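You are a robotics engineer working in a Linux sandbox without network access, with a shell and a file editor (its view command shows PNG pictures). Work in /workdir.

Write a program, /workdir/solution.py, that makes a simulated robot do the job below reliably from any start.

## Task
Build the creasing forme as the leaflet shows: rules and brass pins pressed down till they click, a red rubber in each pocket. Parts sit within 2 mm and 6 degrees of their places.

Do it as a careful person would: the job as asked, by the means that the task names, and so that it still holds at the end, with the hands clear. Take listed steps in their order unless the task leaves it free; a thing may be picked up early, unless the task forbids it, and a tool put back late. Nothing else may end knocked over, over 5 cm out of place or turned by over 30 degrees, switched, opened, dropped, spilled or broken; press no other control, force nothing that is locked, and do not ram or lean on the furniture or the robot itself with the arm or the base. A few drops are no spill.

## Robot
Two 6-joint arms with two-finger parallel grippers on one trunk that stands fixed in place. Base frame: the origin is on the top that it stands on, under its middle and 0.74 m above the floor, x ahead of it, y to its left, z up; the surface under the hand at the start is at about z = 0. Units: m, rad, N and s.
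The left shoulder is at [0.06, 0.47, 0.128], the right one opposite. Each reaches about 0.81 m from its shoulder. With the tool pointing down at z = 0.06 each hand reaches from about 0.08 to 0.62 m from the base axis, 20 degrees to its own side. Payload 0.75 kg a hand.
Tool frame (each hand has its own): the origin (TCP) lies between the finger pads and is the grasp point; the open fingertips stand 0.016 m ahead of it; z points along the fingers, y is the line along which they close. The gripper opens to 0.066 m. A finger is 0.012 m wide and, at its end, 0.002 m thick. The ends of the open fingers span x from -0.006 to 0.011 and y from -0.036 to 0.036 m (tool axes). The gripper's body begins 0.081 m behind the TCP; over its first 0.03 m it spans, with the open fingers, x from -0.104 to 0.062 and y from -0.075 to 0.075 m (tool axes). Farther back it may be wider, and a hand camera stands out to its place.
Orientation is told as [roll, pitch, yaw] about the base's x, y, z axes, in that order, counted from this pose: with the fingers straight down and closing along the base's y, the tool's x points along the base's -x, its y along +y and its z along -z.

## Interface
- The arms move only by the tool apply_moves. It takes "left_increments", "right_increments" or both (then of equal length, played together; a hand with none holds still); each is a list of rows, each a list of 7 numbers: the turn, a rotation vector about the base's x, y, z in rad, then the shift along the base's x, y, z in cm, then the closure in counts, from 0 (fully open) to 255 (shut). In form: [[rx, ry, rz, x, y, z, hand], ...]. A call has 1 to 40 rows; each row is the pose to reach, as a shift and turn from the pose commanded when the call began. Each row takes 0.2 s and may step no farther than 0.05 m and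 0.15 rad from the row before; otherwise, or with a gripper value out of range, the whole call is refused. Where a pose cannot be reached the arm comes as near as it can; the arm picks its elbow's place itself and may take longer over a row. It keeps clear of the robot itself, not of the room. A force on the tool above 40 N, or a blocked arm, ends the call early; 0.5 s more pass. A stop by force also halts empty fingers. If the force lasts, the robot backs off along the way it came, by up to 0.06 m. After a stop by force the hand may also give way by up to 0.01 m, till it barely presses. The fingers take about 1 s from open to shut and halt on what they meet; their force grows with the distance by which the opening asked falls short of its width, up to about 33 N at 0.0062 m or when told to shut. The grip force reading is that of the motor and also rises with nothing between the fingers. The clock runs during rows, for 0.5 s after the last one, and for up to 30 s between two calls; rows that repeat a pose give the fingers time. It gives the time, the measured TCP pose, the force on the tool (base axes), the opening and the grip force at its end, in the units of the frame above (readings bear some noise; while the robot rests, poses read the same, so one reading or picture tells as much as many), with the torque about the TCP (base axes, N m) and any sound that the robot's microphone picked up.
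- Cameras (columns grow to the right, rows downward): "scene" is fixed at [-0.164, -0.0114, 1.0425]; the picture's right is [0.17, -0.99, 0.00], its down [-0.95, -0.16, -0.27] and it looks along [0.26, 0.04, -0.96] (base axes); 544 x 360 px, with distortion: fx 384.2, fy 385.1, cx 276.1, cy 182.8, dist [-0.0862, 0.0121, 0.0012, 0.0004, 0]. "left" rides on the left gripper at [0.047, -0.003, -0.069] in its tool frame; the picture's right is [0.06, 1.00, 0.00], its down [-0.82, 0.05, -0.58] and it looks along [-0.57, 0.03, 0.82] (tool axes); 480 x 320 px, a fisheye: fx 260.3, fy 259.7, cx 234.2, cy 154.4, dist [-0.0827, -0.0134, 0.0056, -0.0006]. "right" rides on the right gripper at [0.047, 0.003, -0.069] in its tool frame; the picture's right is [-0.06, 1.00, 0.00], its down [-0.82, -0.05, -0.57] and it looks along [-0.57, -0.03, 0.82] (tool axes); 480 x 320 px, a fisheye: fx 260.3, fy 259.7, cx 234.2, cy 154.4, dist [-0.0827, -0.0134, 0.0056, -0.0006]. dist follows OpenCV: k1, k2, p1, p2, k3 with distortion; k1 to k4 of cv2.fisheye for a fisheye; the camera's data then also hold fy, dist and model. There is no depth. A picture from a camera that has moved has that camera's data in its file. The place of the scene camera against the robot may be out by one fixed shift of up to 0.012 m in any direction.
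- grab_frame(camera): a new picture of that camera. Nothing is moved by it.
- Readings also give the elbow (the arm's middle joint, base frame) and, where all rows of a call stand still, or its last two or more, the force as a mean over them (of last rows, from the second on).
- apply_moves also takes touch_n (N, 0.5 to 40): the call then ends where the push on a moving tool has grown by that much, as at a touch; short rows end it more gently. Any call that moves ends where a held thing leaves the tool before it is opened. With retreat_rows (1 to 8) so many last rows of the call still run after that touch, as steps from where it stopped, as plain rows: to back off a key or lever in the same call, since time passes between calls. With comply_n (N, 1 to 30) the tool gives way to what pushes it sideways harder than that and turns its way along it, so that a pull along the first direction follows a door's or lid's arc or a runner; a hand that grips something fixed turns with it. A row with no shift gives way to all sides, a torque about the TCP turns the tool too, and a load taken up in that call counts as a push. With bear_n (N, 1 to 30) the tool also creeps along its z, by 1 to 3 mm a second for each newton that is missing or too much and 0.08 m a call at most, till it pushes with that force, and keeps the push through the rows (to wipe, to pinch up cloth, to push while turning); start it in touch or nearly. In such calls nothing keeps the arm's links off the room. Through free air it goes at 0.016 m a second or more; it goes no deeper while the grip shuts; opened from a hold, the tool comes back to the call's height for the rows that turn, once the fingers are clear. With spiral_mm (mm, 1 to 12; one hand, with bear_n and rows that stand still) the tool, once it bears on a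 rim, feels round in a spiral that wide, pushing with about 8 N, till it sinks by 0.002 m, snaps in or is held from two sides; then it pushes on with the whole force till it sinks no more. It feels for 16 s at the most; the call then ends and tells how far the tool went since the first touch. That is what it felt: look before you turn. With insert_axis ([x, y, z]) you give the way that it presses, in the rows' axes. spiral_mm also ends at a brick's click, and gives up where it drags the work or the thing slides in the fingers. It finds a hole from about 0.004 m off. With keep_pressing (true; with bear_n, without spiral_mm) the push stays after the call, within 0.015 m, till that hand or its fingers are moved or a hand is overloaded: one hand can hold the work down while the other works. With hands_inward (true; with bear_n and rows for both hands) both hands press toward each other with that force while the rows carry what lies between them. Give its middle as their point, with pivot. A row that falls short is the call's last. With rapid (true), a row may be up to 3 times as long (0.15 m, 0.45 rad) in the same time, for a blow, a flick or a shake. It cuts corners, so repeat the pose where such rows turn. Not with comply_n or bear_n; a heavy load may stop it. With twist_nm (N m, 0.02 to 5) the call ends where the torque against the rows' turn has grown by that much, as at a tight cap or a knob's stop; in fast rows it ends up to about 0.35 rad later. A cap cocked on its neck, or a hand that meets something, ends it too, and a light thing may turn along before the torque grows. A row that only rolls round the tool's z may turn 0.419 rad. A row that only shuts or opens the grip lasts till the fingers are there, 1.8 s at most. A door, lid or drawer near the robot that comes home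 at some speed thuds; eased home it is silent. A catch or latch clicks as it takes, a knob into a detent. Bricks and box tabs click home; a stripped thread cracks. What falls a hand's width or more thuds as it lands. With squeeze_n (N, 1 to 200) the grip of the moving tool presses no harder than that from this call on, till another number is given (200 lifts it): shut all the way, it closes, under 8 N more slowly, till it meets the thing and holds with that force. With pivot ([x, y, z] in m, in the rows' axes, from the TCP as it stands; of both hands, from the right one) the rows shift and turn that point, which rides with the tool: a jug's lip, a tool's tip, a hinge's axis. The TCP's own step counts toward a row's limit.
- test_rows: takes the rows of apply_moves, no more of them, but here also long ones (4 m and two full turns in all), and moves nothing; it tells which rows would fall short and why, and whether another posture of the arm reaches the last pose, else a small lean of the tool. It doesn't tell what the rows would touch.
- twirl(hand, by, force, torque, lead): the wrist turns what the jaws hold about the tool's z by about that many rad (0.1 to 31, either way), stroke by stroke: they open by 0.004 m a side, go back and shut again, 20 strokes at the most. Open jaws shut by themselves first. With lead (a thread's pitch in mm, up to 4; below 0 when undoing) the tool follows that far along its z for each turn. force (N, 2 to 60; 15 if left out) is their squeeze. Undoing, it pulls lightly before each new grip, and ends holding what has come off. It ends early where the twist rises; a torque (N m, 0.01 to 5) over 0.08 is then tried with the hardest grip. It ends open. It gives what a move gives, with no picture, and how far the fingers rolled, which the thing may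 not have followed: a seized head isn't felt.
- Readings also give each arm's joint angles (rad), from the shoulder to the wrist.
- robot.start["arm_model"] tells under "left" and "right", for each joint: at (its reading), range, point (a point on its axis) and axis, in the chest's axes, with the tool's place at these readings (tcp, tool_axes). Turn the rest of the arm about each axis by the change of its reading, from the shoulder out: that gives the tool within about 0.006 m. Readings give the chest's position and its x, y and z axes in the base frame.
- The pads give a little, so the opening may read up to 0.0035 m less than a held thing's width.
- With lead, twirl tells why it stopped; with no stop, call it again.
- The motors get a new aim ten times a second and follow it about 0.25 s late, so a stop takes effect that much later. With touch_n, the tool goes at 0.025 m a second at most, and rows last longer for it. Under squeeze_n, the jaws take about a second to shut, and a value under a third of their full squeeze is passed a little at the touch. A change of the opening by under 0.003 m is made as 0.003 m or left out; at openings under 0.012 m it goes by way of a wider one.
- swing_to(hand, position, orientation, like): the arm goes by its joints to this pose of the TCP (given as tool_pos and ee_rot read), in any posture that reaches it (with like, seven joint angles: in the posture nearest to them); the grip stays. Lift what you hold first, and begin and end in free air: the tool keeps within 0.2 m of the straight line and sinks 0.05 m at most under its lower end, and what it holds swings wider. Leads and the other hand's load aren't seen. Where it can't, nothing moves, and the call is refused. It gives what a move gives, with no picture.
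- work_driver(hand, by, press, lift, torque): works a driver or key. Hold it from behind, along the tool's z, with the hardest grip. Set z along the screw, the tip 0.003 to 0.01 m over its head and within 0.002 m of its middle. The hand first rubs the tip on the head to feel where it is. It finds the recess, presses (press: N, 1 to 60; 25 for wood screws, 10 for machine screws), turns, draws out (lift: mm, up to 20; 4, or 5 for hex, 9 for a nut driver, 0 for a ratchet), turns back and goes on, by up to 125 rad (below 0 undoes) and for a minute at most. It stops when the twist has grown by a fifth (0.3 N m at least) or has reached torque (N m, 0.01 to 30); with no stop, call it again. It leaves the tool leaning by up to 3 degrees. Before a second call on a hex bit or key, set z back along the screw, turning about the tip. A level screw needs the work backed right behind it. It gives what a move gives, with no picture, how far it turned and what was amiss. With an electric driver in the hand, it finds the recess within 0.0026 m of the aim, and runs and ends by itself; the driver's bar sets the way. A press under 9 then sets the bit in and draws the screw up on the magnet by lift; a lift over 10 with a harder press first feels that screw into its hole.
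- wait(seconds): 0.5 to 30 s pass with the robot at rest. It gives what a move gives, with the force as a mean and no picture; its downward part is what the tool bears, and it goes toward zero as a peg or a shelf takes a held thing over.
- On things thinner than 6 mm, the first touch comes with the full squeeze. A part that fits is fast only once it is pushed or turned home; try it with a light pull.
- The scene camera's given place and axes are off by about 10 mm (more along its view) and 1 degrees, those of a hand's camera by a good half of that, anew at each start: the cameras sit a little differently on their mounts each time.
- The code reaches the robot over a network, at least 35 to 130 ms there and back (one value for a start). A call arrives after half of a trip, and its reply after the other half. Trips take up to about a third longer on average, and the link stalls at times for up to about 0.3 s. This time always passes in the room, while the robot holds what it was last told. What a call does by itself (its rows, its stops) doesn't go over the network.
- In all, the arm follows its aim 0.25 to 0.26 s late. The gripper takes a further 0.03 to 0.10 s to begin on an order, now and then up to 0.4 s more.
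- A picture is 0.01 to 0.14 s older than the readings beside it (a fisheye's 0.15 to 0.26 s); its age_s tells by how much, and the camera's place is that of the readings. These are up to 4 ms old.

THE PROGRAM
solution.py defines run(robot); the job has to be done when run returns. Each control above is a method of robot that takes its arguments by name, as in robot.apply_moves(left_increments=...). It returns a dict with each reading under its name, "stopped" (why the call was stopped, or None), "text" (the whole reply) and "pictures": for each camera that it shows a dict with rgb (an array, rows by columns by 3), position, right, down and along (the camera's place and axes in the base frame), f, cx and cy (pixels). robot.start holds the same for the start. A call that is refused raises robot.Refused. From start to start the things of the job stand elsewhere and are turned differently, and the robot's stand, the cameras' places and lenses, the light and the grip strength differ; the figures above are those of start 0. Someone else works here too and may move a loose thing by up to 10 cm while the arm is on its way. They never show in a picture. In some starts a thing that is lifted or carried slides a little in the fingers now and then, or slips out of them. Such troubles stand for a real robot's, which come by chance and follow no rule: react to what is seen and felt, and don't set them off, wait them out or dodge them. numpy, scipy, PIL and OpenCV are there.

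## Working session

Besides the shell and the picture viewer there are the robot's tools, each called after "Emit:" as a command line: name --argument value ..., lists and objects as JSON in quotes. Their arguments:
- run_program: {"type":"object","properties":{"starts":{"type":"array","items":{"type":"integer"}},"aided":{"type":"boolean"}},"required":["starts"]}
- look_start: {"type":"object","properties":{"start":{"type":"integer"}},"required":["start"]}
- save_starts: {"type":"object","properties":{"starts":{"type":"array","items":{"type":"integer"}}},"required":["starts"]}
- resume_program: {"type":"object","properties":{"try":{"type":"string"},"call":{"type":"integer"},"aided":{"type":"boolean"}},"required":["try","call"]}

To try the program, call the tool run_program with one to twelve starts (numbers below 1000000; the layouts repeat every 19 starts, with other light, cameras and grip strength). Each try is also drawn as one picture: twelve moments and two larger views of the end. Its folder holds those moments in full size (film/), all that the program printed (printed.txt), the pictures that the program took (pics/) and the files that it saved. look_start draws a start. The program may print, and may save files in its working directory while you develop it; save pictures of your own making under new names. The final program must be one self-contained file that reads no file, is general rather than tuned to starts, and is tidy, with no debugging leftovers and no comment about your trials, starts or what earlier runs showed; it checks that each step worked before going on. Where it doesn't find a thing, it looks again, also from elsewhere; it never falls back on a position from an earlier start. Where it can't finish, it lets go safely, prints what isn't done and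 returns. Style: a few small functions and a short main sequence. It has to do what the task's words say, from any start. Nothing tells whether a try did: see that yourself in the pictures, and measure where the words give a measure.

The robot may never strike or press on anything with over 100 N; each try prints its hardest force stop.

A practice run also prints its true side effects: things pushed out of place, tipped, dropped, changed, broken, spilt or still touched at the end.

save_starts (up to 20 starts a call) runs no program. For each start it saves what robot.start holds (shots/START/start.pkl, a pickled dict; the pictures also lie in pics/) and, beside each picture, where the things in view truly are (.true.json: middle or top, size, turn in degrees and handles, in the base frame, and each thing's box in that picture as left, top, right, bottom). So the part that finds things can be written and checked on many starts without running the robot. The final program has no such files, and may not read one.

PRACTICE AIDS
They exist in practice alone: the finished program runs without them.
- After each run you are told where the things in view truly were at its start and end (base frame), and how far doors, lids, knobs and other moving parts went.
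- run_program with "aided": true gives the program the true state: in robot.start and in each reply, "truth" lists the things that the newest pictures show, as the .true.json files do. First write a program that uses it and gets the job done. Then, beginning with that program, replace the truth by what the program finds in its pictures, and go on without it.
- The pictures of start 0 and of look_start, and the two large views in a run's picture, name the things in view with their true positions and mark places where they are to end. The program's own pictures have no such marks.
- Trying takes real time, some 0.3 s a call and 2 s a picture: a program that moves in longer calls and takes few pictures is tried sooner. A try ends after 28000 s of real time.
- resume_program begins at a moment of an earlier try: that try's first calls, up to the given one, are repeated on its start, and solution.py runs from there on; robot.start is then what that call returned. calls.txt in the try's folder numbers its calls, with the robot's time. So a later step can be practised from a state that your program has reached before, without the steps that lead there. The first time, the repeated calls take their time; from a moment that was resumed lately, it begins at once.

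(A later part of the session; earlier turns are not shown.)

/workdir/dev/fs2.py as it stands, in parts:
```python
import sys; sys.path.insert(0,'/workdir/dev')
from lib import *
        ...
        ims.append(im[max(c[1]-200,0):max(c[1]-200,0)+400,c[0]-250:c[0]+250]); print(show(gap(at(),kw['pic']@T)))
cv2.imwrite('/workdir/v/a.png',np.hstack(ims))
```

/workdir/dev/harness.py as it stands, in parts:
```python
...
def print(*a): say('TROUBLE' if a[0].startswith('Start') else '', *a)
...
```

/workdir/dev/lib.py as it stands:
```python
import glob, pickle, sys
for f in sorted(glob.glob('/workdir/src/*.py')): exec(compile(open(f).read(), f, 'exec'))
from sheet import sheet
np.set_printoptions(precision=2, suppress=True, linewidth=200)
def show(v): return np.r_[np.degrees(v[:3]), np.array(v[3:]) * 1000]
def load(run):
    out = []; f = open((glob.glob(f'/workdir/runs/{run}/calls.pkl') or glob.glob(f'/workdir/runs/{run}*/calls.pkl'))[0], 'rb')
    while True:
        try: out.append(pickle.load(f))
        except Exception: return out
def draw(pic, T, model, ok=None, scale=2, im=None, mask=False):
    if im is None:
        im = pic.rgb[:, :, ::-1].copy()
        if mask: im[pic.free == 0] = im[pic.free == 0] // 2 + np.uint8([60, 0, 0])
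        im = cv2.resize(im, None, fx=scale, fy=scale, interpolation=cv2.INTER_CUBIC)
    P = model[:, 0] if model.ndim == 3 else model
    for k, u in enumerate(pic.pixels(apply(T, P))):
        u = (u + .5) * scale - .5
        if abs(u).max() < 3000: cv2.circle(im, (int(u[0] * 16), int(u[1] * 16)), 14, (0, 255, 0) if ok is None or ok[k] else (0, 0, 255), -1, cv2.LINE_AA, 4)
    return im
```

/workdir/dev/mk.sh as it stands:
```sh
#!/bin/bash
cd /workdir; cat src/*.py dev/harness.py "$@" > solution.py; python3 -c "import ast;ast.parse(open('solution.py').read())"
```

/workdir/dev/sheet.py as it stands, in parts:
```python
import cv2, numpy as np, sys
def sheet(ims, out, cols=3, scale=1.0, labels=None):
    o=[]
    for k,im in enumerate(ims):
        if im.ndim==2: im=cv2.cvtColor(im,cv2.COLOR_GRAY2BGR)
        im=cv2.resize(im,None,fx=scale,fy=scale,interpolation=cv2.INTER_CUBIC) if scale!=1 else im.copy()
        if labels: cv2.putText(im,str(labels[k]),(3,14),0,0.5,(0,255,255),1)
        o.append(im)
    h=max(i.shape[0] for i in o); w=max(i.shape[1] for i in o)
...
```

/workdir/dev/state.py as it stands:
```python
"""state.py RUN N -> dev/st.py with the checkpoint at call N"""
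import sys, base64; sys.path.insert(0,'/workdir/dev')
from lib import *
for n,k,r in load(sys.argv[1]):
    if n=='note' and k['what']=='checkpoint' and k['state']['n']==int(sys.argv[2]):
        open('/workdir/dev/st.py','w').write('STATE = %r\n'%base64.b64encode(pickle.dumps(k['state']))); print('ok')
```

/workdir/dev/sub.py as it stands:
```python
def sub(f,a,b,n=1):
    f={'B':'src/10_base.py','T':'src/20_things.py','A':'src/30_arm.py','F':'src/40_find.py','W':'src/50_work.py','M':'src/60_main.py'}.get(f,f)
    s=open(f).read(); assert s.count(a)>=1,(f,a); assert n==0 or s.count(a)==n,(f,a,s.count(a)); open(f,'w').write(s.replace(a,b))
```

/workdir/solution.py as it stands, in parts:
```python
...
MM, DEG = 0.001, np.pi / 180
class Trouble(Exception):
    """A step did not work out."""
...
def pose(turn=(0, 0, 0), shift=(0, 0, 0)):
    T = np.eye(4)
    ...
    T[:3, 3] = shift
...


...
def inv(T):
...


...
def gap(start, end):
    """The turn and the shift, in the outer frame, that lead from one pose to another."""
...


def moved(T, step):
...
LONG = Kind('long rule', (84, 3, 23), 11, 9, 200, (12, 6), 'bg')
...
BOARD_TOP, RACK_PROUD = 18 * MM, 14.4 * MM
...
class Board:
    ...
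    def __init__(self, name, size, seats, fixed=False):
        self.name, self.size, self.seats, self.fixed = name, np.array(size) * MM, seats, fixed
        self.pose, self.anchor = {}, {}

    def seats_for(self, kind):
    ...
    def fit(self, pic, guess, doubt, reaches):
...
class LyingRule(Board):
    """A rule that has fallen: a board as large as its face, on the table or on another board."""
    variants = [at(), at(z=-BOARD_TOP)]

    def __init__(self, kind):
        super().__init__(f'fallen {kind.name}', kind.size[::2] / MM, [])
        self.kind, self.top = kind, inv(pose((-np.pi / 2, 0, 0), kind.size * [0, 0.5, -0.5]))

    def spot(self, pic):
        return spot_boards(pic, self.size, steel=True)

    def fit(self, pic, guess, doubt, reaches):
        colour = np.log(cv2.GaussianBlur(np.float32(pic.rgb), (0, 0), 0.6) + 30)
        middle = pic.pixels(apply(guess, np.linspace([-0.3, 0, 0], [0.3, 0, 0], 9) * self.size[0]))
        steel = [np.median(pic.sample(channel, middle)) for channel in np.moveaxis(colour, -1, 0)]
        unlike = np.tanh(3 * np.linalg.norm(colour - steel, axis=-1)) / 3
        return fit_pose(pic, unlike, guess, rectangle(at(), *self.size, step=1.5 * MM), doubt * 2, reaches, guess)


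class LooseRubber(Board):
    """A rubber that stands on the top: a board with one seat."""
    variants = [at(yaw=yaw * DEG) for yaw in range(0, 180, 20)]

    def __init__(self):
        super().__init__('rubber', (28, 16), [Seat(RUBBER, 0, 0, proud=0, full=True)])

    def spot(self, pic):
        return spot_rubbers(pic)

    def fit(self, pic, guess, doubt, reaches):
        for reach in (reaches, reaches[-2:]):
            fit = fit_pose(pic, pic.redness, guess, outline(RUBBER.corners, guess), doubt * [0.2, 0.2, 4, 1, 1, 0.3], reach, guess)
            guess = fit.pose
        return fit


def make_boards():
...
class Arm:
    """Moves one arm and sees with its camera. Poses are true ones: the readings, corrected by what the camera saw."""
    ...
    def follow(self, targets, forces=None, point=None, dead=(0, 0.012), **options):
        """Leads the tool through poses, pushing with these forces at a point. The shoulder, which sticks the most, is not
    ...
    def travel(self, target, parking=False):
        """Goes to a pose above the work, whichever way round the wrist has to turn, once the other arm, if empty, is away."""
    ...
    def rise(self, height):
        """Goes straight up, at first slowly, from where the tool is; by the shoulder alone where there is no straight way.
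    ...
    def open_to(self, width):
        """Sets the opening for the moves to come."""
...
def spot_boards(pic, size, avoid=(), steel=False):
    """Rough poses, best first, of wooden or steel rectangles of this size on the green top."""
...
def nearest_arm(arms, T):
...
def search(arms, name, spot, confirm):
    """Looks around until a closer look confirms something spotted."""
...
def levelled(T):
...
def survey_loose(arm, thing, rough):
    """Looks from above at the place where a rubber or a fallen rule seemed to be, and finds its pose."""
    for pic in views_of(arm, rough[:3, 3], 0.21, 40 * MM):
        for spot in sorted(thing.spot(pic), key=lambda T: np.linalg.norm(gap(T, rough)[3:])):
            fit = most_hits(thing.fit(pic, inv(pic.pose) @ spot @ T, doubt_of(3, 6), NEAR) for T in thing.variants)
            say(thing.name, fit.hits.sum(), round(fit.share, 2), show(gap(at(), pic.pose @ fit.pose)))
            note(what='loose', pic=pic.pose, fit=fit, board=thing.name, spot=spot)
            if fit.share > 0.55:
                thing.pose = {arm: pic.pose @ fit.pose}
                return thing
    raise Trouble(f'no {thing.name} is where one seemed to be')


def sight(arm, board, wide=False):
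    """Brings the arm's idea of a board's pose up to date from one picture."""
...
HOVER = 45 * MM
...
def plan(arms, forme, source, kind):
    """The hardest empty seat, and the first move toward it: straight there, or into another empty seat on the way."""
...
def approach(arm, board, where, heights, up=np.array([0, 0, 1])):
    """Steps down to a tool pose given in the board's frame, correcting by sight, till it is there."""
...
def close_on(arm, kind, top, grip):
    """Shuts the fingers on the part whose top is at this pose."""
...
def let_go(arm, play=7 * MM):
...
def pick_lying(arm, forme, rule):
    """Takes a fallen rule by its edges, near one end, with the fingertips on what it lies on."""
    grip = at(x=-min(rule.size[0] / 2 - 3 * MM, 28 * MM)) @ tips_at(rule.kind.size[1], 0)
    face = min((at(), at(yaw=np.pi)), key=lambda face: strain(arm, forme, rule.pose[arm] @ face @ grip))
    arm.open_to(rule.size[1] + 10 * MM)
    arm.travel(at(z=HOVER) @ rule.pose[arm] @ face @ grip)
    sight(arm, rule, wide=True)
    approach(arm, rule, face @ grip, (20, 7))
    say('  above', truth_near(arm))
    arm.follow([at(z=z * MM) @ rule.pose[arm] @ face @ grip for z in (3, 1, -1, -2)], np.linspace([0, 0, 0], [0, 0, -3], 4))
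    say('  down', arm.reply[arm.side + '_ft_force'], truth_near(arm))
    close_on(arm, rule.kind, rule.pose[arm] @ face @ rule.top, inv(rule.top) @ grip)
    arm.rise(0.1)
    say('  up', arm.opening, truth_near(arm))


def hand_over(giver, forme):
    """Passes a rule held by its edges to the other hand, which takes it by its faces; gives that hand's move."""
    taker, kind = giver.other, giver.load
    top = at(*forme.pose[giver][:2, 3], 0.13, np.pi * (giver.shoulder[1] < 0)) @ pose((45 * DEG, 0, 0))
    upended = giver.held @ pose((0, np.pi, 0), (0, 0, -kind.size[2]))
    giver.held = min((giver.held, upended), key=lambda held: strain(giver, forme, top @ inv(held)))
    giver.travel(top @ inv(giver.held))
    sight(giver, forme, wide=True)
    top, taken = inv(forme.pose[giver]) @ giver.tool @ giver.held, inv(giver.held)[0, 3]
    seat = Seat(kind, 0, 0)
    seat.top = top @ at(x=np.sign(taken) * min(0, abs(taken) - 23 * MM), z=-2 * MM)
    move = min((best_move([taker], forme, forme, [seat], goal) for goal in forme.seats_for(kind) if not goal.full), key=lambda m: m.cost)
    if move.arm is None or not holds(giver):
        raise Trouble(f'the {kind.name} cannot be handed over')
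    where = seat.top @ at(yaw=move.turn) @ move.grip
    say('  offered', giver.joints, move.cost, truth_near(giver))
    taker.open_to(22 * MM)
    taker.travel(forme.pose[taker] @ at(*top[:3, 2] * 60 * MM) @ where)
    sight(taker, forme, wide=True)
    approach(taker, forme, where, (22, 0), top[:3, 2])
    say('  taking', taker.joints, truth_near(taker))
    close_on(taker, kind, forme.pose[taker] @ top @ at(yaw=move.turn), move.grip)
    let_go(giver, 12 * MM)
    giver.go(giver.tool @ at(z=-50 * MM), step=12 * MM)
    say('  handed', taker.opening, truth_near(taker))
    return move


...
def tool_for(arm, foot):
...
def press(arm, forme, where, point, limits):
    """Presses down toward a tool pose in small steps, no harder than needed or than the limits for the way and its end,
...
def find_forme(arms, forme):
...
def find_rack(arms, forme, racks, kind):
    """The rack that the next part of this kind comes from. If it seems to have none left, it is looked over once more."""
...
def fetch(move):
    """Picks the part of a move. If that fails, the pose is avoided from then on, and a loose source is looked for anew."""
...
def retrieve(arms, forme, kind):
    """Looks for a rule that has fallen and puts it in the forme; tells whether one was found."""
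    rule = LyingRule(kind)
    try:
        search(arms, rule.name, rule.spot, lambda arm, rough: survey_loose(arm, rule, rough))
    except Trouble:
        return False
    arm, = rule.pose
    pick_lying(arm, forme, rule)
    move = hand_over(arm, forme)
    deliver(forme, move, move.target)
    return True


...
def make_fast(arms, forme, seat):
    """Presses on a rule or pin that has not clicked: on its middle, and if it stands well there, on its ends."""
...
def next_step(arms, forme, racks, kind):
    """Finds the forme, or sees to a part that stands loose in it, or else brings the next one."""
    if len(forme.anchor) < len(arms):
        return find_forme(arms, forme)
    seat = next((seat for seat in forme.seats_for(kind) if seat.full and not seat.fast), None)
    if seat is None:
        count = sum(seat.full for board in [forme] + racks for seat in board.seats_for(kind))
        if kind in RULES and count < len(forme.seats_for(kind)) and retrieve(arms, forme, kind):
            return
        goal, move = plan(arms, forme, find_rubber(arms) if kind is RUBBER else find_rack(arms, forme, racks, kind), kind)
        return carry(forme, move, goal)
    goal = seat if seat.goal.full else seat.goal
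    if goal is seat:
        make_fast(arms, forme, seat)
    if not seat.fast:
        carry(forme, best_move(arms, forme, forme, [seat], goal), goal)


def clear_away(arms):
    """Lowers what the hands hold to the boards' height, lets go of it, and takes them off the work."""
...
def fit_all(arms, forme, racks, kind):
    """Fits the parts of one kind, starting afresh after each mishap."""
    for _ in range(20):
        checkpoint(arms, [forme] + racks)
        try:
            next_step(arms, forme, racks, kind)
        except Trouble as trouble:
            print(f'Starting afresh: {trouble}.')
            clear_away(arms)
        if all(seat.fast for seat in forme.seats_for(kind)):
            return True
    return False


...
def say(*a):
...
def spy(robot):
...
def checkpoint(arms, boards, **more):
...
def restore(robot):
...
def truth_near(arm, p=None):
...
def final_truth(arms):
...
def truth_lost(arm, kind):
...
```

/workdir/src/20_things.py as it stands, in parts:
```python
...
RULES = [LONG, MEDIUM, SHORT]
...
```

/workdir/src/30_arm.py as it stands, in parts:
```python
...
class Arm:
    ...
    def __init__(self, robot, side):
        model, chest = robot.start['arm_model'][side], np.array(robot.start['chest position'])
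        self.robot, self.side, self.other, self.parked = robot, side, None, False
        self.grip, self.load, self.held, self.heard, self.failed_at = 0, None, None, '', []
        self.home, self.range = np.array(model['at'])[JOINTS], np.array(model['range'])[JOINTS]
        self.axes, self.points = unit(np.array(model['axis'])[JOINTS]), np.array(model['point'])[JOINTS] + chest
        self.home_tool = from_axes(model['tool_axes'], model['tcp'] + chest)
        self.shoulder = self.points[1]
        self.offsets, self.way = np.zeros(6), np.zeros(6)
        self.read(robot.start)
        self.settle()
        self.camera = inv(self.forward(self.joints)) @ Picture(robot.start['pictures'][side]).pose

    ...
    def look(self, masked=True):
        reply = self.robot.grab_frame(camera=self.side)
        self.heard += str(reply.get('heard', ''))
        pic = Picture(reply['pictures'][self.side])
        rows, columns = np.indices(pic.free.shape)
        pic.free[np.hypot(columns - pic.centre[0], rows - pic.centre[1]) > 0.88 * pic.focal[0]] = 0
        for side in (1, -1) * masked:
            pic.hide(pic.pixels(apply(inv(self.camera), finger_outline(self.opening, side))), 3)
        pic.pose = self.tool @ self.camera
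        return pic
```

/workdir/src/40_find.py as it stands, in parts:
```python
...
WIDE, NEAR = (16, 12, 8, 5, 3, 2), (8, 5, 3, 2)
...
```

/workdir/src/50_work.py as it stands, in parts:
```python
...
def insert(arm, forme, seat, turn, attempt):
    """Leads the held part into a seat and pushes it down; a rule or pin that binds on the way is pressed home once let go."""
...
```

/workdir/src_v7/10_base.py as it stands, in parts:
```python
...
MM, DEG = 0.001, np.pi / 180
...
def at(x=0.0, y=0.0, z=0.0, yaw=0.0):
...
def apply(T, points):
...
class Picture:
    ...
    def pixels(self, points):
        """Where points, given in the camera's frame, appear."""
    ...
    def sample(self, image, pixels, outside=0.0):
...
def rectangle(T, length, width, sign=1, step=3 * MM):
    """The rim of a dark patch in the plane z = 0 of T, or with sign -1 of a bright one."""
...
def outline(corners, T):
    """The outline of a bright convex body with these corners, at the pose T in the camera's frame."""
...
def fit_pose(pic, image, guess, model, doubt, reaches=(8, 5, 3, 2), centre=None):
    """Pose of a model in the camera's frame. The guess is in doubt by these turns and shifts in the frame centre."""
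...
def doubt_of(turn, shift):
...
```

```bash
cd /workdir; for s in 775 765 772; do echo "== $s"; sed -n '/DROPPED/,$p' runs/038_start$s/out.txt | grep -v -E "push |stage" | cut -c1-175 | head -48; done
```

```text
== 775
DROPPED (array([ 0.18, -0.05,  0.09]), [([0.307, 0.283, 0.022], -94.0, 0, [0.01, 0.033]), ([0.305, 0.247, 0.022], -94.0, 0, [0.01, 0.033]), ([0.302, 0.211, 0.022], -94.0, 0, [
checkpoint 50
fallen long rule 112 0.87 [  0.16   8.37 172.93 174.78 -34.22  20.39]
      sight fallen long rule 123 0.92 [-0.29  2.67 -0.55 -0.59  1.43  3.55]
      sight fallen long rule 116 0.87 [-0.45  0.97  0.27  0.04  1.8   3.4 ]
      sight fallen long rule 105 0.78 [-0.49 -0.25  0.11 -0.8  -1.13 -2.18]
  above -
  down [-0.3, 2.1, 26.6] -
  closed long rule [ 1.17 -0.    0.11 -0.44 -0.37  7.24] opening 0.0223
  up 0.0223 -
      sight forme 343 1.00 [-0.04  0.11 -0.25 -1.37  1.06 -0.17]
  offered [1.32 0.02 2.05 0.49 0.36 0.9 ] 2.6485513103123397 -
      sight forme 532 0.96 [-0.03 -0.49 -0.02 -2.27 -1.05 -0.32]
      sight forme 468 0.97 [-0.01  0.08  0.15 -0.35 -0.9   0.49]
      sight forme 407 0.97 [ 0.13  0.03  0.08  0.26  0.06 -0.7 ]
  taking [1.22 0.04 2.03 0.74 0.37 0.68] long c [0.169, -0.004, 0.13] y-87 t44 [0.119, 0.14] dz9.4
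  closed long rule [-0.28  0.23  0.3  -0.14  0.07 -1.68] opening 0.0018
  handed 0.0018 long c [0.168, -0.003, 0.13] y-87 t45 [0.119, 0.14] dz12.5
      sight forme 298 1.00 [ 0.03 -0.   -0.19  0.35  0.69  0.5 ]
      sight forme 198 1.00 [ 0.04 -0.    0.04 -0.11 -0.12  0.02]
      sight forme 163 0.99 [-0.04 -0.04 -0.13 -0.07 -0.25 -0.21]
  tamp [-0.12 -0.07 -0.14  0.21  0.38 -0.65] long c [0.17, 0.118, 0.029] y-90 t1 [0.017, 0.04] dz16.7
      sight forme 242 1.00 [-0.08  0.03  0.01 -0.46 -0.22  0.46]
  hold 0.089 -4.0 0.0 long c [0.171, 0.118, 0.052] y-90 t0 [0.04, 0.063] dz16.1
  off [ 0.   -0.3   0.    3.89  0.   -2.34]
      sight forme 325 0.99 [ 0.04  0.05  0.12  0.98  0.56 -0.75]
      sight forme 300 1.00 [-0.11 -0.07 -0.09 -0.5  -0.08  0.61]
      sight forme 293 1.00 [ 0.11  0.01  0.09  0.64  0.34 -0.96]
  enter 0 4 [-1  1] q2 2.10 miss
      sight forme 278 1.00 [ 0.03 -0.   -0.06 -0.22  0.03  0.24]
      sight forme 251 1.00 [-0.13 -0.    0.04 -0.16 -0.63  0.39]
      sight forme 153 0.99 [ 0.05 -0.05 -0.05 -0.44  0.43 -0.26]
      sight forme 149 1.00 [ 0.02 -0.02  0.05  0.27 -0.1   0.08]
      sight forme 140 1.00 [ 0.02  0.08 -0.09 -0.    0.15 -0.02]
      sight forme 129 0.99 [-0.06 -0.07  0.03  0.03 -0.26  0.49]
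  pushed 19.5 left 0.8  long c [0.175, 0.11, 0.018] y-90 t1 [0.005, 0.031] dz16.1
  placed 0  long c [0.175, 0.11, 0.018] y-90 t0 [0.006, 0.03] dz57.5
RESULT long rule [(True, False)]
END ej:18/0 ej:18/0 ej:18/0 ej:18/0 lo:33/0 lo:33/0 lo:33/0 lo:30/0 me:33/0 me:33/0 me:33/0 me:33/0 sh:33/0 sh:33/0 sh:33/0 sh:33/0
== 765
DROPPED (array([ 0.39, -0.15,  0.09]), [([0.385, -0.174, 0.005], 71.0, 74, [0.0, 0.01]), ([0.371, -0.338, 0.022], 72.0, 0, [0.01, 0.033]), ([0.382, -0.304, 0.022], 72.0, 0, [0
checkpoint 47
fallen long rule 121 0.99 [   3.42   -0.28  168.54  377.38 -142.16    6.27]
      sight fallen long rule 118 0.88 [ 0.14  2.64  1.58  0.02  1.29 15.01]
      sight fallen long rule 99 0.74 [ 0.09  1.09  0.62 -0.13 -0.74 -6.68]
      sight fallen long rule 100 0.75 [ 0.31  1.07 -0.01 -0.32 -0.5  -0.45]
      sight fallen long rule 99 0.74 [0.16 0.83 0.1  0.12 0.81 0.72]
    * 112.5 stopped in row 3 (right hand): the force on the tool passed its limit at 54 N (the readings are from after the stop); the commanded pose is now the measured one
  failed stopped in row 3 (right hand): the force on the tool passed its limit at 54 N (the readings are from after the stop); the commanded pose is now the measured one
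TROUBLE stopped in row 3 (right hand): the force on the tool passed its limit at 54 N (the readings are from after the stop); the commanded pose is now the measured one
checkpoint 61
fallen long rule 125 0.99 [   4.65    1.66  168.69  376.66 -142.31    7.31]
      sight fallen long rule 108 0.81 [ 0.29  0.32  1.67 -3.19 -0.1  12.46]
      sight fallen long rule 100 0.75 [ 0.23  1.39  0.69  0.22 -0.06 -3.08]
      sight fallen long rule 97 0.72 [ 0.15  1.06  0.17 -0.34  0.15 -0.33]
      sight fallen long rule 102 0.76 [ 0.51  2.77 -0.68  0.12  1.06  5.59]
    * 129.5 stopped in row 3 (right hand): the force on the tool passed its limit at 48 N (the readings are from after the stop); the commanded pose is now the measured one
  failed stopped in row 3 (right hand): the force on the tool passed its limit at 48 N (the readings are from after the stop); the commanded pose is now the measured one
TROUBLE stopped in row 3 (right hand): the force on the tool passed its limit at 48 N (the readings are from after the stop); the commanded pose is now the measured one
checkpoint 75
fallen long rule 121 0.98 [   4.09    2.09  168.83  377.36 -142.48    7.96]
      sight fallen long rule 110 0.82 [ 0.41  0.93  1.4  -1.78  0.26 15.8 ]
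      sight fallen long rule 92 0.69 [ 0.18  1.26  1.09 -0.11 -0.64 -5.95]
      sight fallen long rule 102 0.76 [ 0.41  1.73  0.23 -0.13  0.06  0.02]
    * 145.4 stopped in row 3 (right hand): the force on the tool passed its limit at 49 N (the readings are from after the stop); the commanded pose is now the measured one
  failed stopped in row 3 (right hand): the force on the tool passed its limit at 49 N (the readings are from after the stop); the commanded pose is now the measured one
TROUBLE stopped in row 3 (right hand): the force on the tool passed its limit at 49 N (the readings are from after the stop); the commanded pose is now the measured one
RESULT long rule []
END ej:18/0 ej:18/0 ej:18/0 ej:18/0 lo:10/74 lo:33/0 lo:33/0 lo:33/0 me:33/0 me:33/0 me:33/0 me:33/0 sh:33/0 sh:33/0 sh:33/0 sh:33/0
== 772
DROPPED (array([ 0.19, -0.19,  0.09]), [([0.186, -0.208, 0.008], 92.0, 79, [0.005, 0.012]), ([0.201, -0.336, 0.022], 98.0, 0, [0.01, 0.033]), ([0.196, -0.301, 0.022], 98.0, 0,
checkpoint 50
fallen long rule 71 0.53 [  -0.63   -0.96    0.42 -114.75  241.53   -3.75]
fallen long rule 58 0.78 [ -1.02   0.86   0.28  47.65 382.62  14.32]
    * 124.5 left hand out of reach, approached as far as the arm can: row 12 (row 12: the arm would meet the robot's body; short by 0.015 m and 0.105 rad)
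  failed the arm fell short
TROUBLE the arm fell short
checkpoint 58
fallen long rule 72 0.54 [  -0.5     1.42   20.08 -117.75  225.83   25.85]
fallen long rule 92 0.69 [  -0.24    0.9    92.48 -135.62  136.84   26.5 ]
      sight fallen long rule 73 0.57 [ 0.12  0.23 -5.44 -9.57 15.47  0.65]
      sight fallen long rule 50 0.37 [ 0.04 -0.02 -0.39  5.02  0.44 -0.26]
      sight fallen long rule 21 0.16 [-0.13 -0.03 -1.3   1.03  0.51 -0.56]
  failed the fallen long rule was not seen
TROUBLE the fallen long rule was not seen
checkpoint 71
fallen long rule 108 0.81 [ -12.02  -13.07   99.19 -133.18   85.94  -12.24]
      sight fallen long rule 57 0.49 [ 1.24  0.11 -1.55 -2.23  6.03 16.79]
      sight fallen long rule 31 0.23 [ 0.01  0.02  0.78  0.12 -1.03  1.09]
  failed the fallen long rule was not seen
TROUBLE the fallen long rule was not seen
RESULT long rule []
END ej:18/0 ej:18/0 ej:18/0 ej:18/0 lo:12/79 lo:33/0 lo:33/0 lo:33/0 me:33/0 me:33/0 me:33/0 me:33/0 sh:33/0 sh:33/0 sh:33/0 sh:33/0
```

```bash
cd /workdir && cat > dev/lo.py <<'EOF'
import sys; sys.path.insert(0,'/workdir/dev')
from lib import *
ims=[]
for run in sys.argv[1:]:
    run,_,pick=run.partition(':'); L=load(run); k=0; got=[]
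    for j,(name,kw,r) in enumerate(L):
        if name=='grab_frame': d=list(r['pictures'].values())[0]
        if name=='note' and kw['what'] in('loose','sight') and 'fallen' in kw['board']:
            kind={x.name:x for x in RULES}[kw['board'][7:]]
            pic=Picture(d); T=kw['fit']['pose']
            im=draw(pic,T,rectangle(at(),*kind.size[::2],step=1.5*MM),kw['fit']['hits'],scale=1.5)[40:400,120:600]
            cv2.putText(im,f'{run[-8:]} {len(got)}',(4,16),0,.5,(0,255,255),1); got.append(im)
    ims+=[got[int(i)] for i in pick.split(',') if int(i)<len(got)] if pick else got[:3]
while len(ims)%3: ims.append(ims[0]*0)
cv2.imwrite('/workdir/v/a.png',np.vstack([np.hstack(ims[i:i+3]) for i in range(0,len(ims),3)]))
EOF
python3 dev/lo.py 038_start775:0,1,3 038_start765:0,1,3 038_start772:1,3,7
```

```text
(no output)
```

View /workdir/v/a.png

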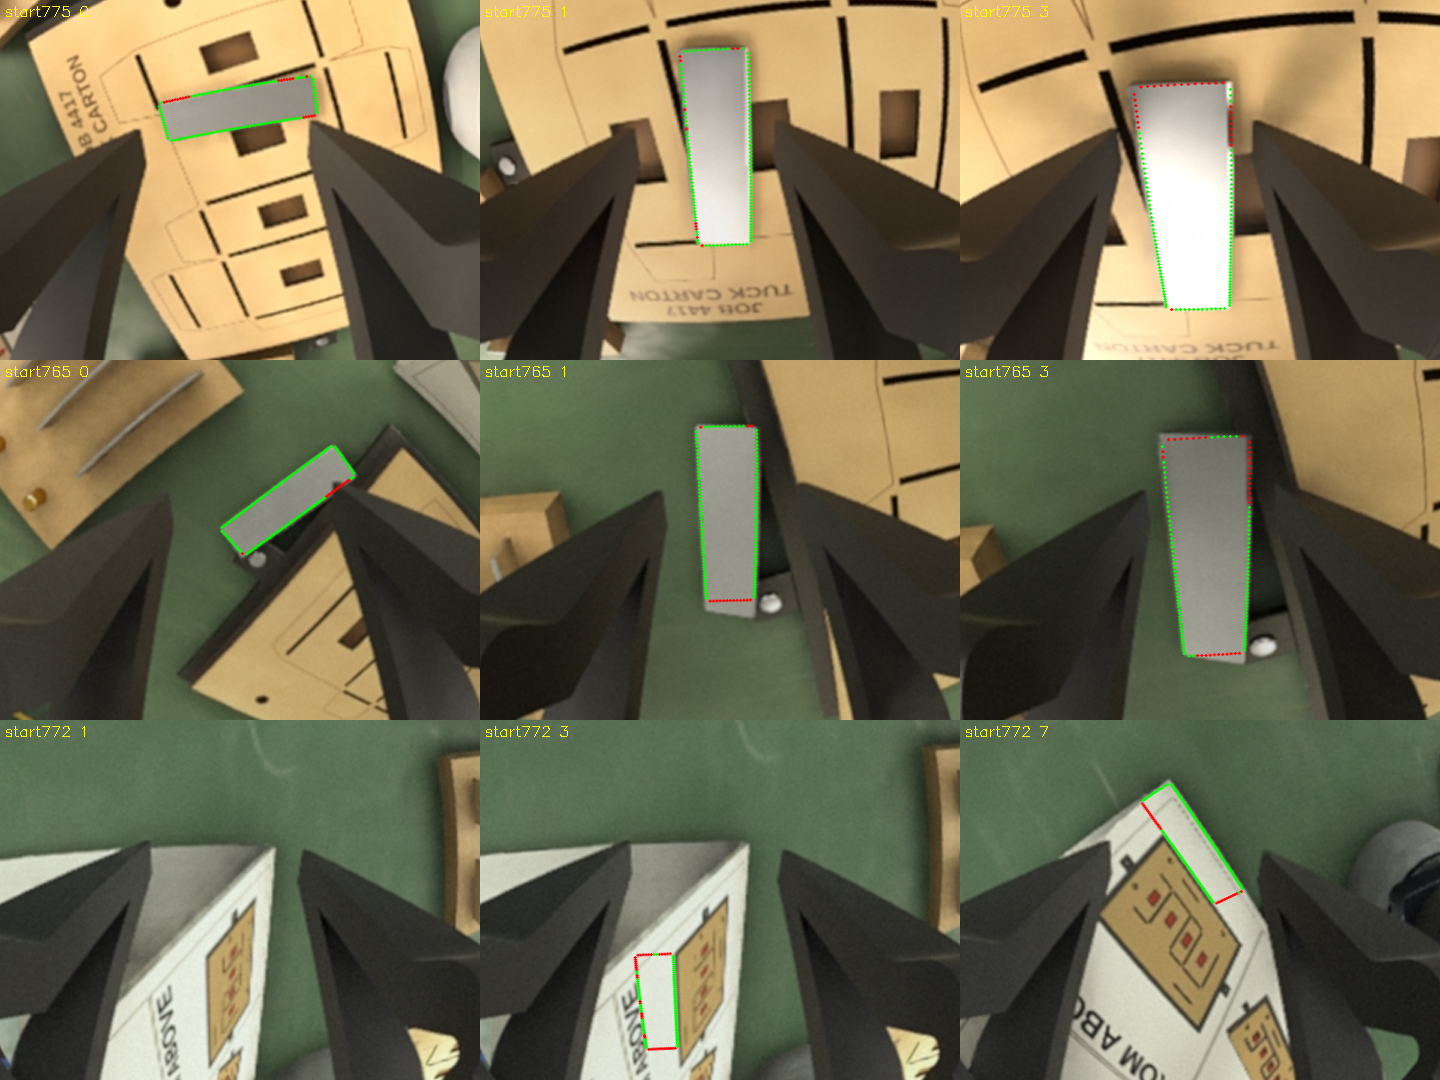

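```bash
cd /workdir && python3 - <<'EOF'
import sys; sys.path.insert(0,'/workdir/dev')
from lib import *
ims=[]
for run,idx in (('038_start775',(1,2,3)),('038_start765',(3,))):
    L=load(run); k=0
    for name,kw,r in L:
        if name=='grab_frame': d=list(r['pictures'].values())[0]
        if name=='note' and kw['what'] in('loose','sight') and 'fallen' in kw['board']:
            if k in idx:
                pic=Picture(d); T=kw['fit']['pose']
                u,v=np.meshgrid(np.arange(-20,20,.125),np.arange(-50,10,.125))
                px=pic.pixels(apply(T,np.stack([v,u,0*u],-1)*MM)).astype(np.float32)
                ims.append(cv2.remap(pic.rgb[:,:,::-1],px[...,0],px[...,1],cv2.INTER_CUBIC))
            k+=1
cv2.imwrite('v/a.png',np.hstack(ims))
import json
t=json.load(open('shots/0/pics/000_scene.true.json')); t=t if isinstance(t,list) else t['things']
print([x for x in t if 'long c' in x['name']][0])
EOF
```

```text
{'name': 'long creasing rule', 'centre': [0.297, 0.363, 0.022], 'size': [0.003, 0.084, 0.023], 'yaw': -99.0, 'tilt': 0, 'foot_top_z': [0.01, 0.033], 'box': [165, 93, 178, 121]}
```

View /workdir/v/a.png

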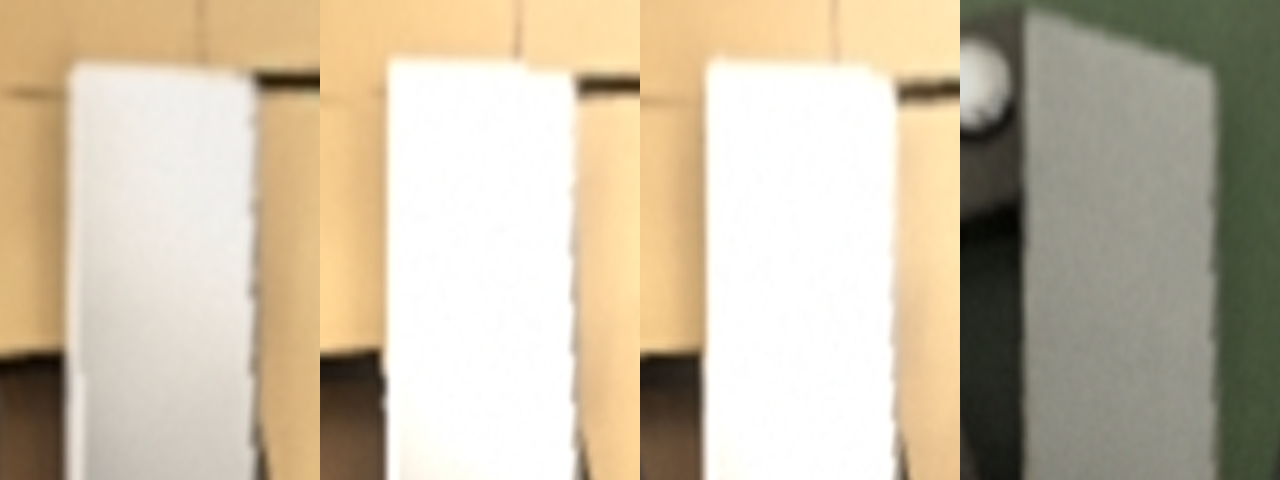

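```bash
cd /workdir && PYTHONPATH=dev python3 - <<'EOF'
from sub import sub
sub('T', '''    """A rule that has fallen: a board as large as its face, on the table or on another board."""
    variants = [at(), at(z=-BOARD_TOP)]

    def __init__(self, kind):
        super().__init__(f'fallen {kind.name}', kind.size[::2] / MM, [])
        self.kind, self.top = kind, inv(pose((-np.pi / 2, 0, 0), kind.size * [0, 0.5, -0.5]))

    def spot(self, pic):
        return spot_boards(pic, self.size, steel=True)
''', '''    """A rule that has fallen near a place: a board as large as its face, on the table, a board or other rules."""
    variants, least = [at(z=z * MM) for z in (13, 3, -6, -15)], 0.8

    def __init__(self, kind, place):
        super().__init__(f'fallen {kind.name}', kind.size[::2] / MM, [])
        self.kind, self.place, self.top = kind, place, inv(pose((-np.pi / 2, 0, 0), kind.size * [0, 0.5, -0.5]))

    def spot(self, pic):
        return [T for T in spot_boards(pic, self.size, steel=True) if np.linalg.norm(gap(T, self.place)[3:]) < 0.09]
''')
sub('T', "doubt * 2, reaches, guess)", "doubt * [0.5, 0.7, 2, 1, 1, 0.1], reaches, guess)")
sub('T', "variants = [at(yaw=yaw * DEG) for yaw in range(0, 180, 20)]", "variants, least = [at(yaw=yaw * DEG) for yaw in range(0, 180, 20)], 0.55")
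sub('T', "self.pose, self.anchor = {}, {}", "self.pose, self.anchor, self.mishap = {}, {}, None")
sub('F', '''            if fit.share > 0.55:
                thing.pose''', '''            if fit.share > thing.least:
                thing.pose''')
sub('W', '''    arm.open_to(rule.size[1] + 10 * MM)
    arm.travel(at(z=HOVER) @ rule.pose[arm] @ face @ grip)
    sight(arm, rule, wide=True)
    approach(arm, rule, face @ grip, (20, 7))
    say('  above', truth_near(arm))
    arm.follow([at(z=z * MM) @ rule.pose[arm] @ face @ grip for z in (3, 1, -1, -2)], np.linspace([0, 0, 0], [0, 0, -3], 4))
    say('  down', arm.reply[arm.side + '_ft_force'], truth_near(arm))
    close_on(arm, rule.kind, rule.pose[arm] @ face @ rule.top, inv(rule.top) @ grip)
    arm.rise(0.1)
''', '''    arm.failed_at.append(rule.pose[arm] @ face @ grip)
    arm.open_to(rule.size[1] + 8 * MM)
    arm.travel(at(z=HOVER) @ rule.pose[arm] @ face @ grip)
    arm.heard = ''
    sight(arm, rule, wide=True)
    approach(arm, rule, face @ grip, (22,))
    if press(arm, rule, at(z=-3 * MM) @ face @ grip, (face @ grip)[:3, 3], (3, 3)) > 9 * MM:
        raise Trouble(f'there is no room for the fingers beside the {rule.name}')
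    level = at(z=gap(rule.pose[arm] @ face @ grip, arm.tool)[5])
    close_on(arm, rule.kind, level @ rule.pose[arm] @ face @ rule.top, inv(rule.top) @ grip)
    arm.rise(0.1)
''')
sub('M', '''    """Looks for a rule that has fallen and puts it in the forme; tells whether one was found."""
    rule = LyingRule(kind)
    try:
        search(arms, rule.name, rule.spot, lambda arm, rough: survey_loose(arm, rule, rough))
    except Trouble:
        return False
    arm, = rule.pose
''', '''    """Looks for a fallen rule where the last mishap was, and puts it in the forme; tells whether one was found."""
    arm = nearest_arm(arms, forme.mishap)
    try:
        rule = survey_loose(arm, LyingRule(kind, forme.mishap), forme.mishap)
    except Trouble:
        return False
''')
sub('M', "if kind in RULES and count < len(forme.seats_for(kind)) and retrieve", "if kind in RULES and count < len(forme.seats_for(kind)) and forme.mishap is not None and retrieve")
sub('M', '''            print(f'Starting afresh: {trouble}.')
''', '''            print(f'Starting afresh: {trouble}.')
            forme.mishap = next((levelled(arm.tool) for arm in arms if arm.load), forme.mishap)
''')
EOF
cat > dev/drop.py <<'EOF'

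def run(robot):
    robot = spy(robot)
    arms = [Arm(robot, side) for side in ('left', 'right')]
    arms[0].other, arms[1].other = arms[::-1]
    forme, racks = make_boards()
    rng = np.random.default_rng(int(abs(robot.start['left_tool_pos'][0]) * 1e5))
    find_forme(arms, forme)
    for kind in DROPS:
        try:
            rack = find_rack(arms, forme, racks, kind)
            goal, move = plan(arms, forme, rack, kind)
            fetch(move); arm = move.arm
            arm.rise(55 * MM)
            a = arm.tool; b = forme.pose[arm] @ tool_for(arm, move.target.beside @ at(z=40 * MM, yaw=move.target_turn))
            T = moved(a, gap(a, b) * rng.uniform(*SHARE) * [0, 0, 0, 1, 1, 1]); T = moved(T, [0, 0, rng.uniform(-.4, .4), 0, 0, 0])
            arm.travel(T); let_go(arm, 3 * MM); robot.wait(seconds=1)
            forme.mishap = levelled(arm.tool)
            p, near = truth_lost(arm, kind); say('DROPPED', p, [t for t in near if t[2] > 5])
            clear_away(arms)
            for _ in range(3):
                checkpoint(arms, [forme] + racks)
                try:
                    if not retrieve(arms, forme, kind): say('NOT FOUND')
                    for s in forme.seats_for(kind):
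                        if s.full and not s.fast: make_fast(arms, forme, s)
                    break
                except Trouble as t:
                    forme.mishap = next((levelled(arm.tool) for arm in arms if arm.load), forme.mishap)
                    say('TROUBLE', t); clear_away(arms)
            say('RESULT', kind.name, [(s.full, s.fast) for s in forme.seats_for(kind) if s.full])
        except Trouble as t:
            say('TROUBLE setup', t); clear_away(arms)
    clear_away(arms)
    say('END', final_truth(arms))
DROPS, SHARE = [LONG], (0.35, 1)
EOF
dev/mk.sh dev/drop.py && sed -i 's/giver.held = min((giver.held, upended)/giver.held = max((giver.held, upended)/' solution.py && grep -c "giver.held = max" solution.py
```

```text
1
```

Emit:
run_program --starts '[775]' --aided true

```text
start 775: the program ran to its end; ended at 131 s after 59 calls; force stops 0; side effects: none; picture: runs/039_start775/film.png
truly, at the start (base frame, m): ejection rubber middle [0.082, -0.154, 0.009], turned -43.0 degrees; ejection rubber middle [0.044, -0.208, 0.009], turned -118.0 degrees; ejection rubber middle [0.042, -0.247, 0.009], turned -93.0 degrees; ejection rubber middle [0.126, -0.305, 0.009], turned -96.0 degrees; long creasing rule middle [0.307, 0.283, 0.022], turned -94.0 degrees; long creasing rule middle [0.305, 0.247, 0.022], turned -94.0 degrees; long creasing rule middle [0.302, 0.211, 0.022], turned -94.0 degrees; long creasing rule middle [0.299, 0.175, 0.022], turned -94.0 degrees; medium creasing rule middle [0.206, -0.204, 0.022], turned -78.0 degrees; medium creasing rule middle [0.241, -0.196, 0.022], turned -78.0 degrees; medium creasing rule middle [0.276, -0.189, 0.022], turned -78.0 degrees; medium creasing rule middle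 [0.311, -0.182, 0.022], turned -78.0 degrees; short creasing rule middle [0.221, -0.276, 0.022], turned -78.0 degrees; short creasing rule middle [0.256, -0.269, 0.022], turned -78.0 degrees; short creasing rule middle [0.291, -0.262, 0.022], turned -78.0 degrees; short creasing rule middle [0.326, -0.254, 0.022], turned -78.0 degrees
truly, at the end (base frame, m): ejection rubber middle [0.082, -0.154, 0.009], turned -43.0 degrees; ejection rubber middle [0.044, -0.208, 0.009], turned -118.0 degrees; ejection rubber middle [0.042, -0.247, 0.009], turned -93.0 degrees; ejection rubber middle [0.126, -0.305, 0.009], turned -96.0 degrees; long creasing rule middle [0.307, 0.283, 0.022], turned -94.0 degrees; long creasing rule middle [0.305, 0.247, 0.022], turned -94.0 degrees; long creasing rule middle [0.302, 0.211, 0.022], turned -94.0 degrees; long creasing rule middle [0.181, -0.05, 0.023], turned -90.0 degrees; medium creasing rule middle [0.206, -0.204, 0.022], turned -78.0 degrees; medium creasing rule middle [0.241, -0.196, 0.022], turned -78.0 degrees; medium creasing rule middle [0.276, -0.189, 0.022], turned -78.0 degrees; medium creasing rule middle [0.311, -0.182, 0.022], turned -78.0 degrees; short creasing rule middle [0.221, -0.276, 0.022], turned -78.0 degrees; short creasing rule middle [0.256, -0.269, 0.022], turned -78.0 degrees; short creasing rule middle [0.291, -0.262, 0.022], turned -78.0 degrees; short creasing rule middle [0.326, -0.254, 0.022], turned -78.0 degrees
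```

```bash
cd /workdir && sed -n '/DROPPED/,$p' runs/039_start775/out.txt | grep -v -E "stage|sight forme" | cut -c1-165 | head -60
```

```text
DROPPED [ 0.18 -0.05  0.09] [([0.181, -0.05, 0.023], -90.0, 9, [0.005, 0.041])]
checkpoint 50
  failed no fallen long rule is where one seemed to be
NOT FOUND
RESULT long rule []
END ej:18/0 ej:18/0 ej:18/0 ej:18/0 lo:33/0 lo:33/0 lo:33/0 lo:41/9 me:33/0 me:33/0 me:33/0 me:33/0 sh:33/0 sh:33/0 sh:33/0 sh:33/0
```

```bash
cd /workdir && cat > dev/drop2.py <<'EOF'

def run(robot):
    robot = spy(robot)
    arms, forme, racks = restore(robot)[:3]
    forme.mishap = at(0.18, -0.05, 0.018)
    try:
        if not retrieve(arms, forme, LONG): say('NOT FOUND')
        for s in forme.seats_for(LONG):
            if s.full and not s.fast: make_fast(arms, forme, s)
    except Trouble as t: say('TROUBLE', t)
    clear_away(arms)
    say('END', [(s.full, s.fast) for s in forme.seats_for(LONG) if s.full], final_truth(arms))
EOF
python3 dev/state.py 038_start775 50 && dev/mk.sh dev/st.py dev/drop2.py && sed -i 's/giver.held = min((giver.held, upended)/giver.held = max((giver.held, upended)/' solution.py
```

```text
ok
```

Emit:
resume_program --try "038_start775" --call 50 --aided true

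```text
start 775: the program ran to its end; ended at 141 s after 22 calls; force stops 0; side effects: none; picture: runs/040_start775/film.png
truly, at the start (base frame, m): ejection rubber middle [0.082, -0.154, 0.009], turned -43.0 degrees; ejection rubber middle [0.044, -0.208, 0.009], turned -118.0 degrees; ejection rubber middle [0.042, -0.247, 0.009], turned -93.0 degrees; ejection rubber middle [0.126, -0.305, 0.009], turned -96.0 degrees; long creasing rule middle [0.307, 0.283, 0.022], turned -94.0 degrees; long creasing rule middle [0.305, 0.247, 0.022], turned -94.0 degrees; long creasing rule middle [0.302, 0.211, 0.022], turned -94.0 degrees; long creasing rule middle [0.299, 0.175, 0.022], turned -94.0 degrees; medium creasing rule middle [0.206, -0.204, 0.022], turned -78.0 degrees; medium creasing rule middle [0.241, -0.196, 0.022], turned -78.0 degrees; medium creasing rule middle [0.276, -0.189, 0.022], turned -78.0 degrees; medium creasing rule middle [0.311, -0.182, 0.022], turned -78.0 degrees; short creasing rule middle [0.221, -0.276, 0.022], turned -78.0 degrees; short creasing rule middle [0.256, -0.269, 0.022], turned -78.0 degrees; short creasing rule middle [0.291, -0.262, 0.022], turned -78.0 degrees; short creasing rule middle [0.326, -0.254, 0.022], turned -78.0 degrees
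truly, at the end (base frame, m): ejection rubber middle [0.082, -0.154, 0.009], turned -43.0 degrees; ejection rubber middle [0.044, -0.208, 0.009], turned -118.0 degrees; ejection rubber middle [0.042, -0.247, 0.009], turned -93.0 degrees; ejection rubber middle [0.126, -0.305, 0.009], turned -96.0 degrees; long creasing rule middle [0.307, 0.283, 0.022], turned -94.0 degrees; long creasing rule middle [0.305, 0.247, 0.022], turned -94.0 degrees; long creasing rule middle [0.302, 0.211, 0.022], turned -94.0 degrees; long creasing rule middle [0.18, -0.04, 0.018], turned 92.0 degrees; medium creasing rule middle [0.206, -0.204, 0.022], turned -78.0 degrees; medium creasing rule middle [0.241, -0.196, 0.022], turned -78.0 degrees; medium creasing rule middle [0.276, -0.189, 0.022], turned -78.0 degrees; medium creasing rule middle [0.311, -0.182, 0.022], turned -78.0 degrees; short creasing rule middle [0.221, -0.276, 0.022], turned -78.0 degrees; short creasing rule middle [0.256, -0.269, 0.022], turned -78.0 degrees; short creasing rule middle [0.291, -0.262, 0.022], turned -78.0 degrees; short creasing rule middle [0.326, -0.254, 0.022], turned -78.0 degrees
```

```bash
cd /workdir && cat runs/040*/out.txt | grep -v -E "stage|sight forme" | cut -c1-165 | head -60
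```

```text
fallen long rule 91 0.78 [  0.05   0.09  -6.3  177.08 -32.33  12.02]
fallen long rule 107 0.88 [ -0.16  -0.36 173.65 173.37 -32.03  12.04]
      sight fallen long rule 97 0.72 [  0.11  -0.2    0.31 -11.15   3.71  -2.31]
      sight fallen long rule 81 0.60 [ 0.   -0.08 -0.26 -0.05  0.24 -0.11]
      push 1.5 high 24.1 [0.7, 3.3, 6.3]  long c [0.18, -0.04, 0.018] y92 t90 [0.017, 0.02] dz30.4
      sight fallen long rule 80 0.60 [ 0.04 -0.09  0.   -0.39  0.08 -0.12]
      push 1.5 high 19.8 [-0.8, 1.2, 5.0]  long c [0.18, -0.04, 0.018] y92 t90 [0.017, 0.02] dz26.3
      sight fallen long rule 71 0.53 [ 0.05 -0.02  0.22 -0.88 -0.64 -0.07]
      push 1.5 high 16.4 [-0.6, 2.7, 5.1]  long c [0.18, -0.04, 0.018] y92 t90 [0.017, 0.02] dz22.9
      sight fallen long rule 59 0.44 [ 0.    0.01  0.26 -0.65 -0.15 -0.03]
      push 1.5 high 13.2 [-0.7, 2.7, 5.8]  long c [0.18, -0.04, 0.018] y92 t90 [0.017, 0.02] dz19.8
      sight fallen long rule 71 0.53 [ 0.02 -0.09 -0.35  0.19  0.22 -0.14]
      push 1.5 high 10.4 [-1.9, -6.0, 6.5]  long c [0.18, -0.04, 0.018] y92 t90 [0.017, 0.02] dz17.1
      sight fallen long rule 58 0.43 [ 0.01 -0.04 -0.13 -0.04 -0.18 -0.05]
      push 3.1 high 10.3 [-1.4, -3.7, 11.2]  long c [0.18, -0.04, 0.018] y92 t90 [0.017, 0.02] dz17.1
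  pushed 3.1 left 10.3  long c [0.18, -0.04, 0.018] y92 t90 [0.017, 0.02] dz17.1
  failed there is no room for the fingers beside the fallen long rule
TROUBLE there is no room for the fingers beside the fallen long rule
END [] ej:18/0 ej:18/0 ej:18/0 ej:18/0 lo:33/0 lo:33/0 lo:33/0 lo:20/90 me:33/0 me:33/0 me:33/0 me:33/0 sh:33/0 sh:33/0 sh:33/0 sh:33/0
```

```bash
cd /workdir && cat > dev/ly.py <<'EOF'
import sys; sys.path.insert(0,'/workdir/dev')
from lib import *
def unlike(pic, guess, size, w=0.5):
    colour = np.log(cv2.GaussianBlur(np.float32(pic.rgb), (0, 0), 0.6) + 30)
    middle = pic.pixels(apply(guess, np.linspace([-0.3, 0, 0], [0.3, 0, 0], 9) * size[0]))
    colour = colour - [np.median(pic.sample(channel, middle)) for channel in np.moveaxis(colour, -1, 0)]
    return np.tanh(8*colour.std(-1) + 2*np.maximum(-colour.mean(-1)-w,0))/3
ims=[]
for run in sys.argv[1:]:
    L=load(run); k=0
    for name,kw,r in L:
        if name=='grab_frame': d=list(r['pictures'].values())[0]
        if name=='note' and kw['what'] in('loose','sight') and 'fallen' in kw['board'] and k<4:
            kind={x.name:x for x in RULES}[kw['board'][7:]]; k+=1
            pic=Picture(d); T=kw['fit']['pose']; size=kind.size[::2]
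            corners=kind.corners[:,[0,2,1]]+[0,kind.size[2]/2,-kind.size[1]/2]
            im=unlike(pic,T,size)
            for reach in (NEAR,NEAR[-2:]):
                m=outline(corners,T)*np.array([1,1,-1])[:,None]
                fit=fit_pose(pic,im,T,m,doubt_of([2,3,6],[6,6,10]),reach,T); T=fit.pose
            print(run,k,fit.hits.sum(),round(fit.share,2),show(gap(at(),kw['pic']@T)))
            pic.rgb=np.uint8(np.dstack([im*700]*3)); ims.append(draw(pic,T,m,fit.hits,scale=1.2)[40:320,130:450])
while len(ims)%4: ims.append(ims[0]*0)
cv2.imwrite('/workdir/v/a.png',np.vstack([np.hstack(ims[i:i+4]) for i in range(0,len(ims),4)]))
EOF
python3 dev/ly.py 038_start775 040_start775 038_start765
```

```text
038_start775 1 122 0.7 [  0.52   8.04 173.55 175.27 -32.99  18.02]
038_start775 2 165 0.95 [  2.67   5.05 172.86 176.74 -34.56  22.5 ]
038_start775 3 153 0.88 [ -1.55   4.28 173.04 177.82 -36.4   17.62]
038_start775 4 143 0.82 [  0.32   4.65 172.55 178.29 -34.85  20.38]
040_start775 1 129 0.74 [ -0.29  -0.14  -5.28 175.35 -33.2   17.87]
040_start775 2 133 0.76 [ -1.3   -0.42 175.52 173.01 -33.15  18.  ]
040_start775 3 169 0.97 [  3.03   0.49 173.27 176.49 -35.05  23.21]
040_start775 4 166 0.95 [  2.43  -0.37 173.36 177.1  -35.56  21.52]
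038_start765 1 148 0.85 [   8.68   -4.07  169.01  376.62 -145.83   19.77]
038_start765 2 155 0.89 [  -1.53   -1.2   166.68  376.45 -143.94    9.52]
038_start765 3 146 0.84 [  -3.52   -0.38  166.6   378.51 -144.      8.21]
038_start765 4 141 0.81 [  -3.29   -0.31  166.66  379.15 -143.48    8.57]
```

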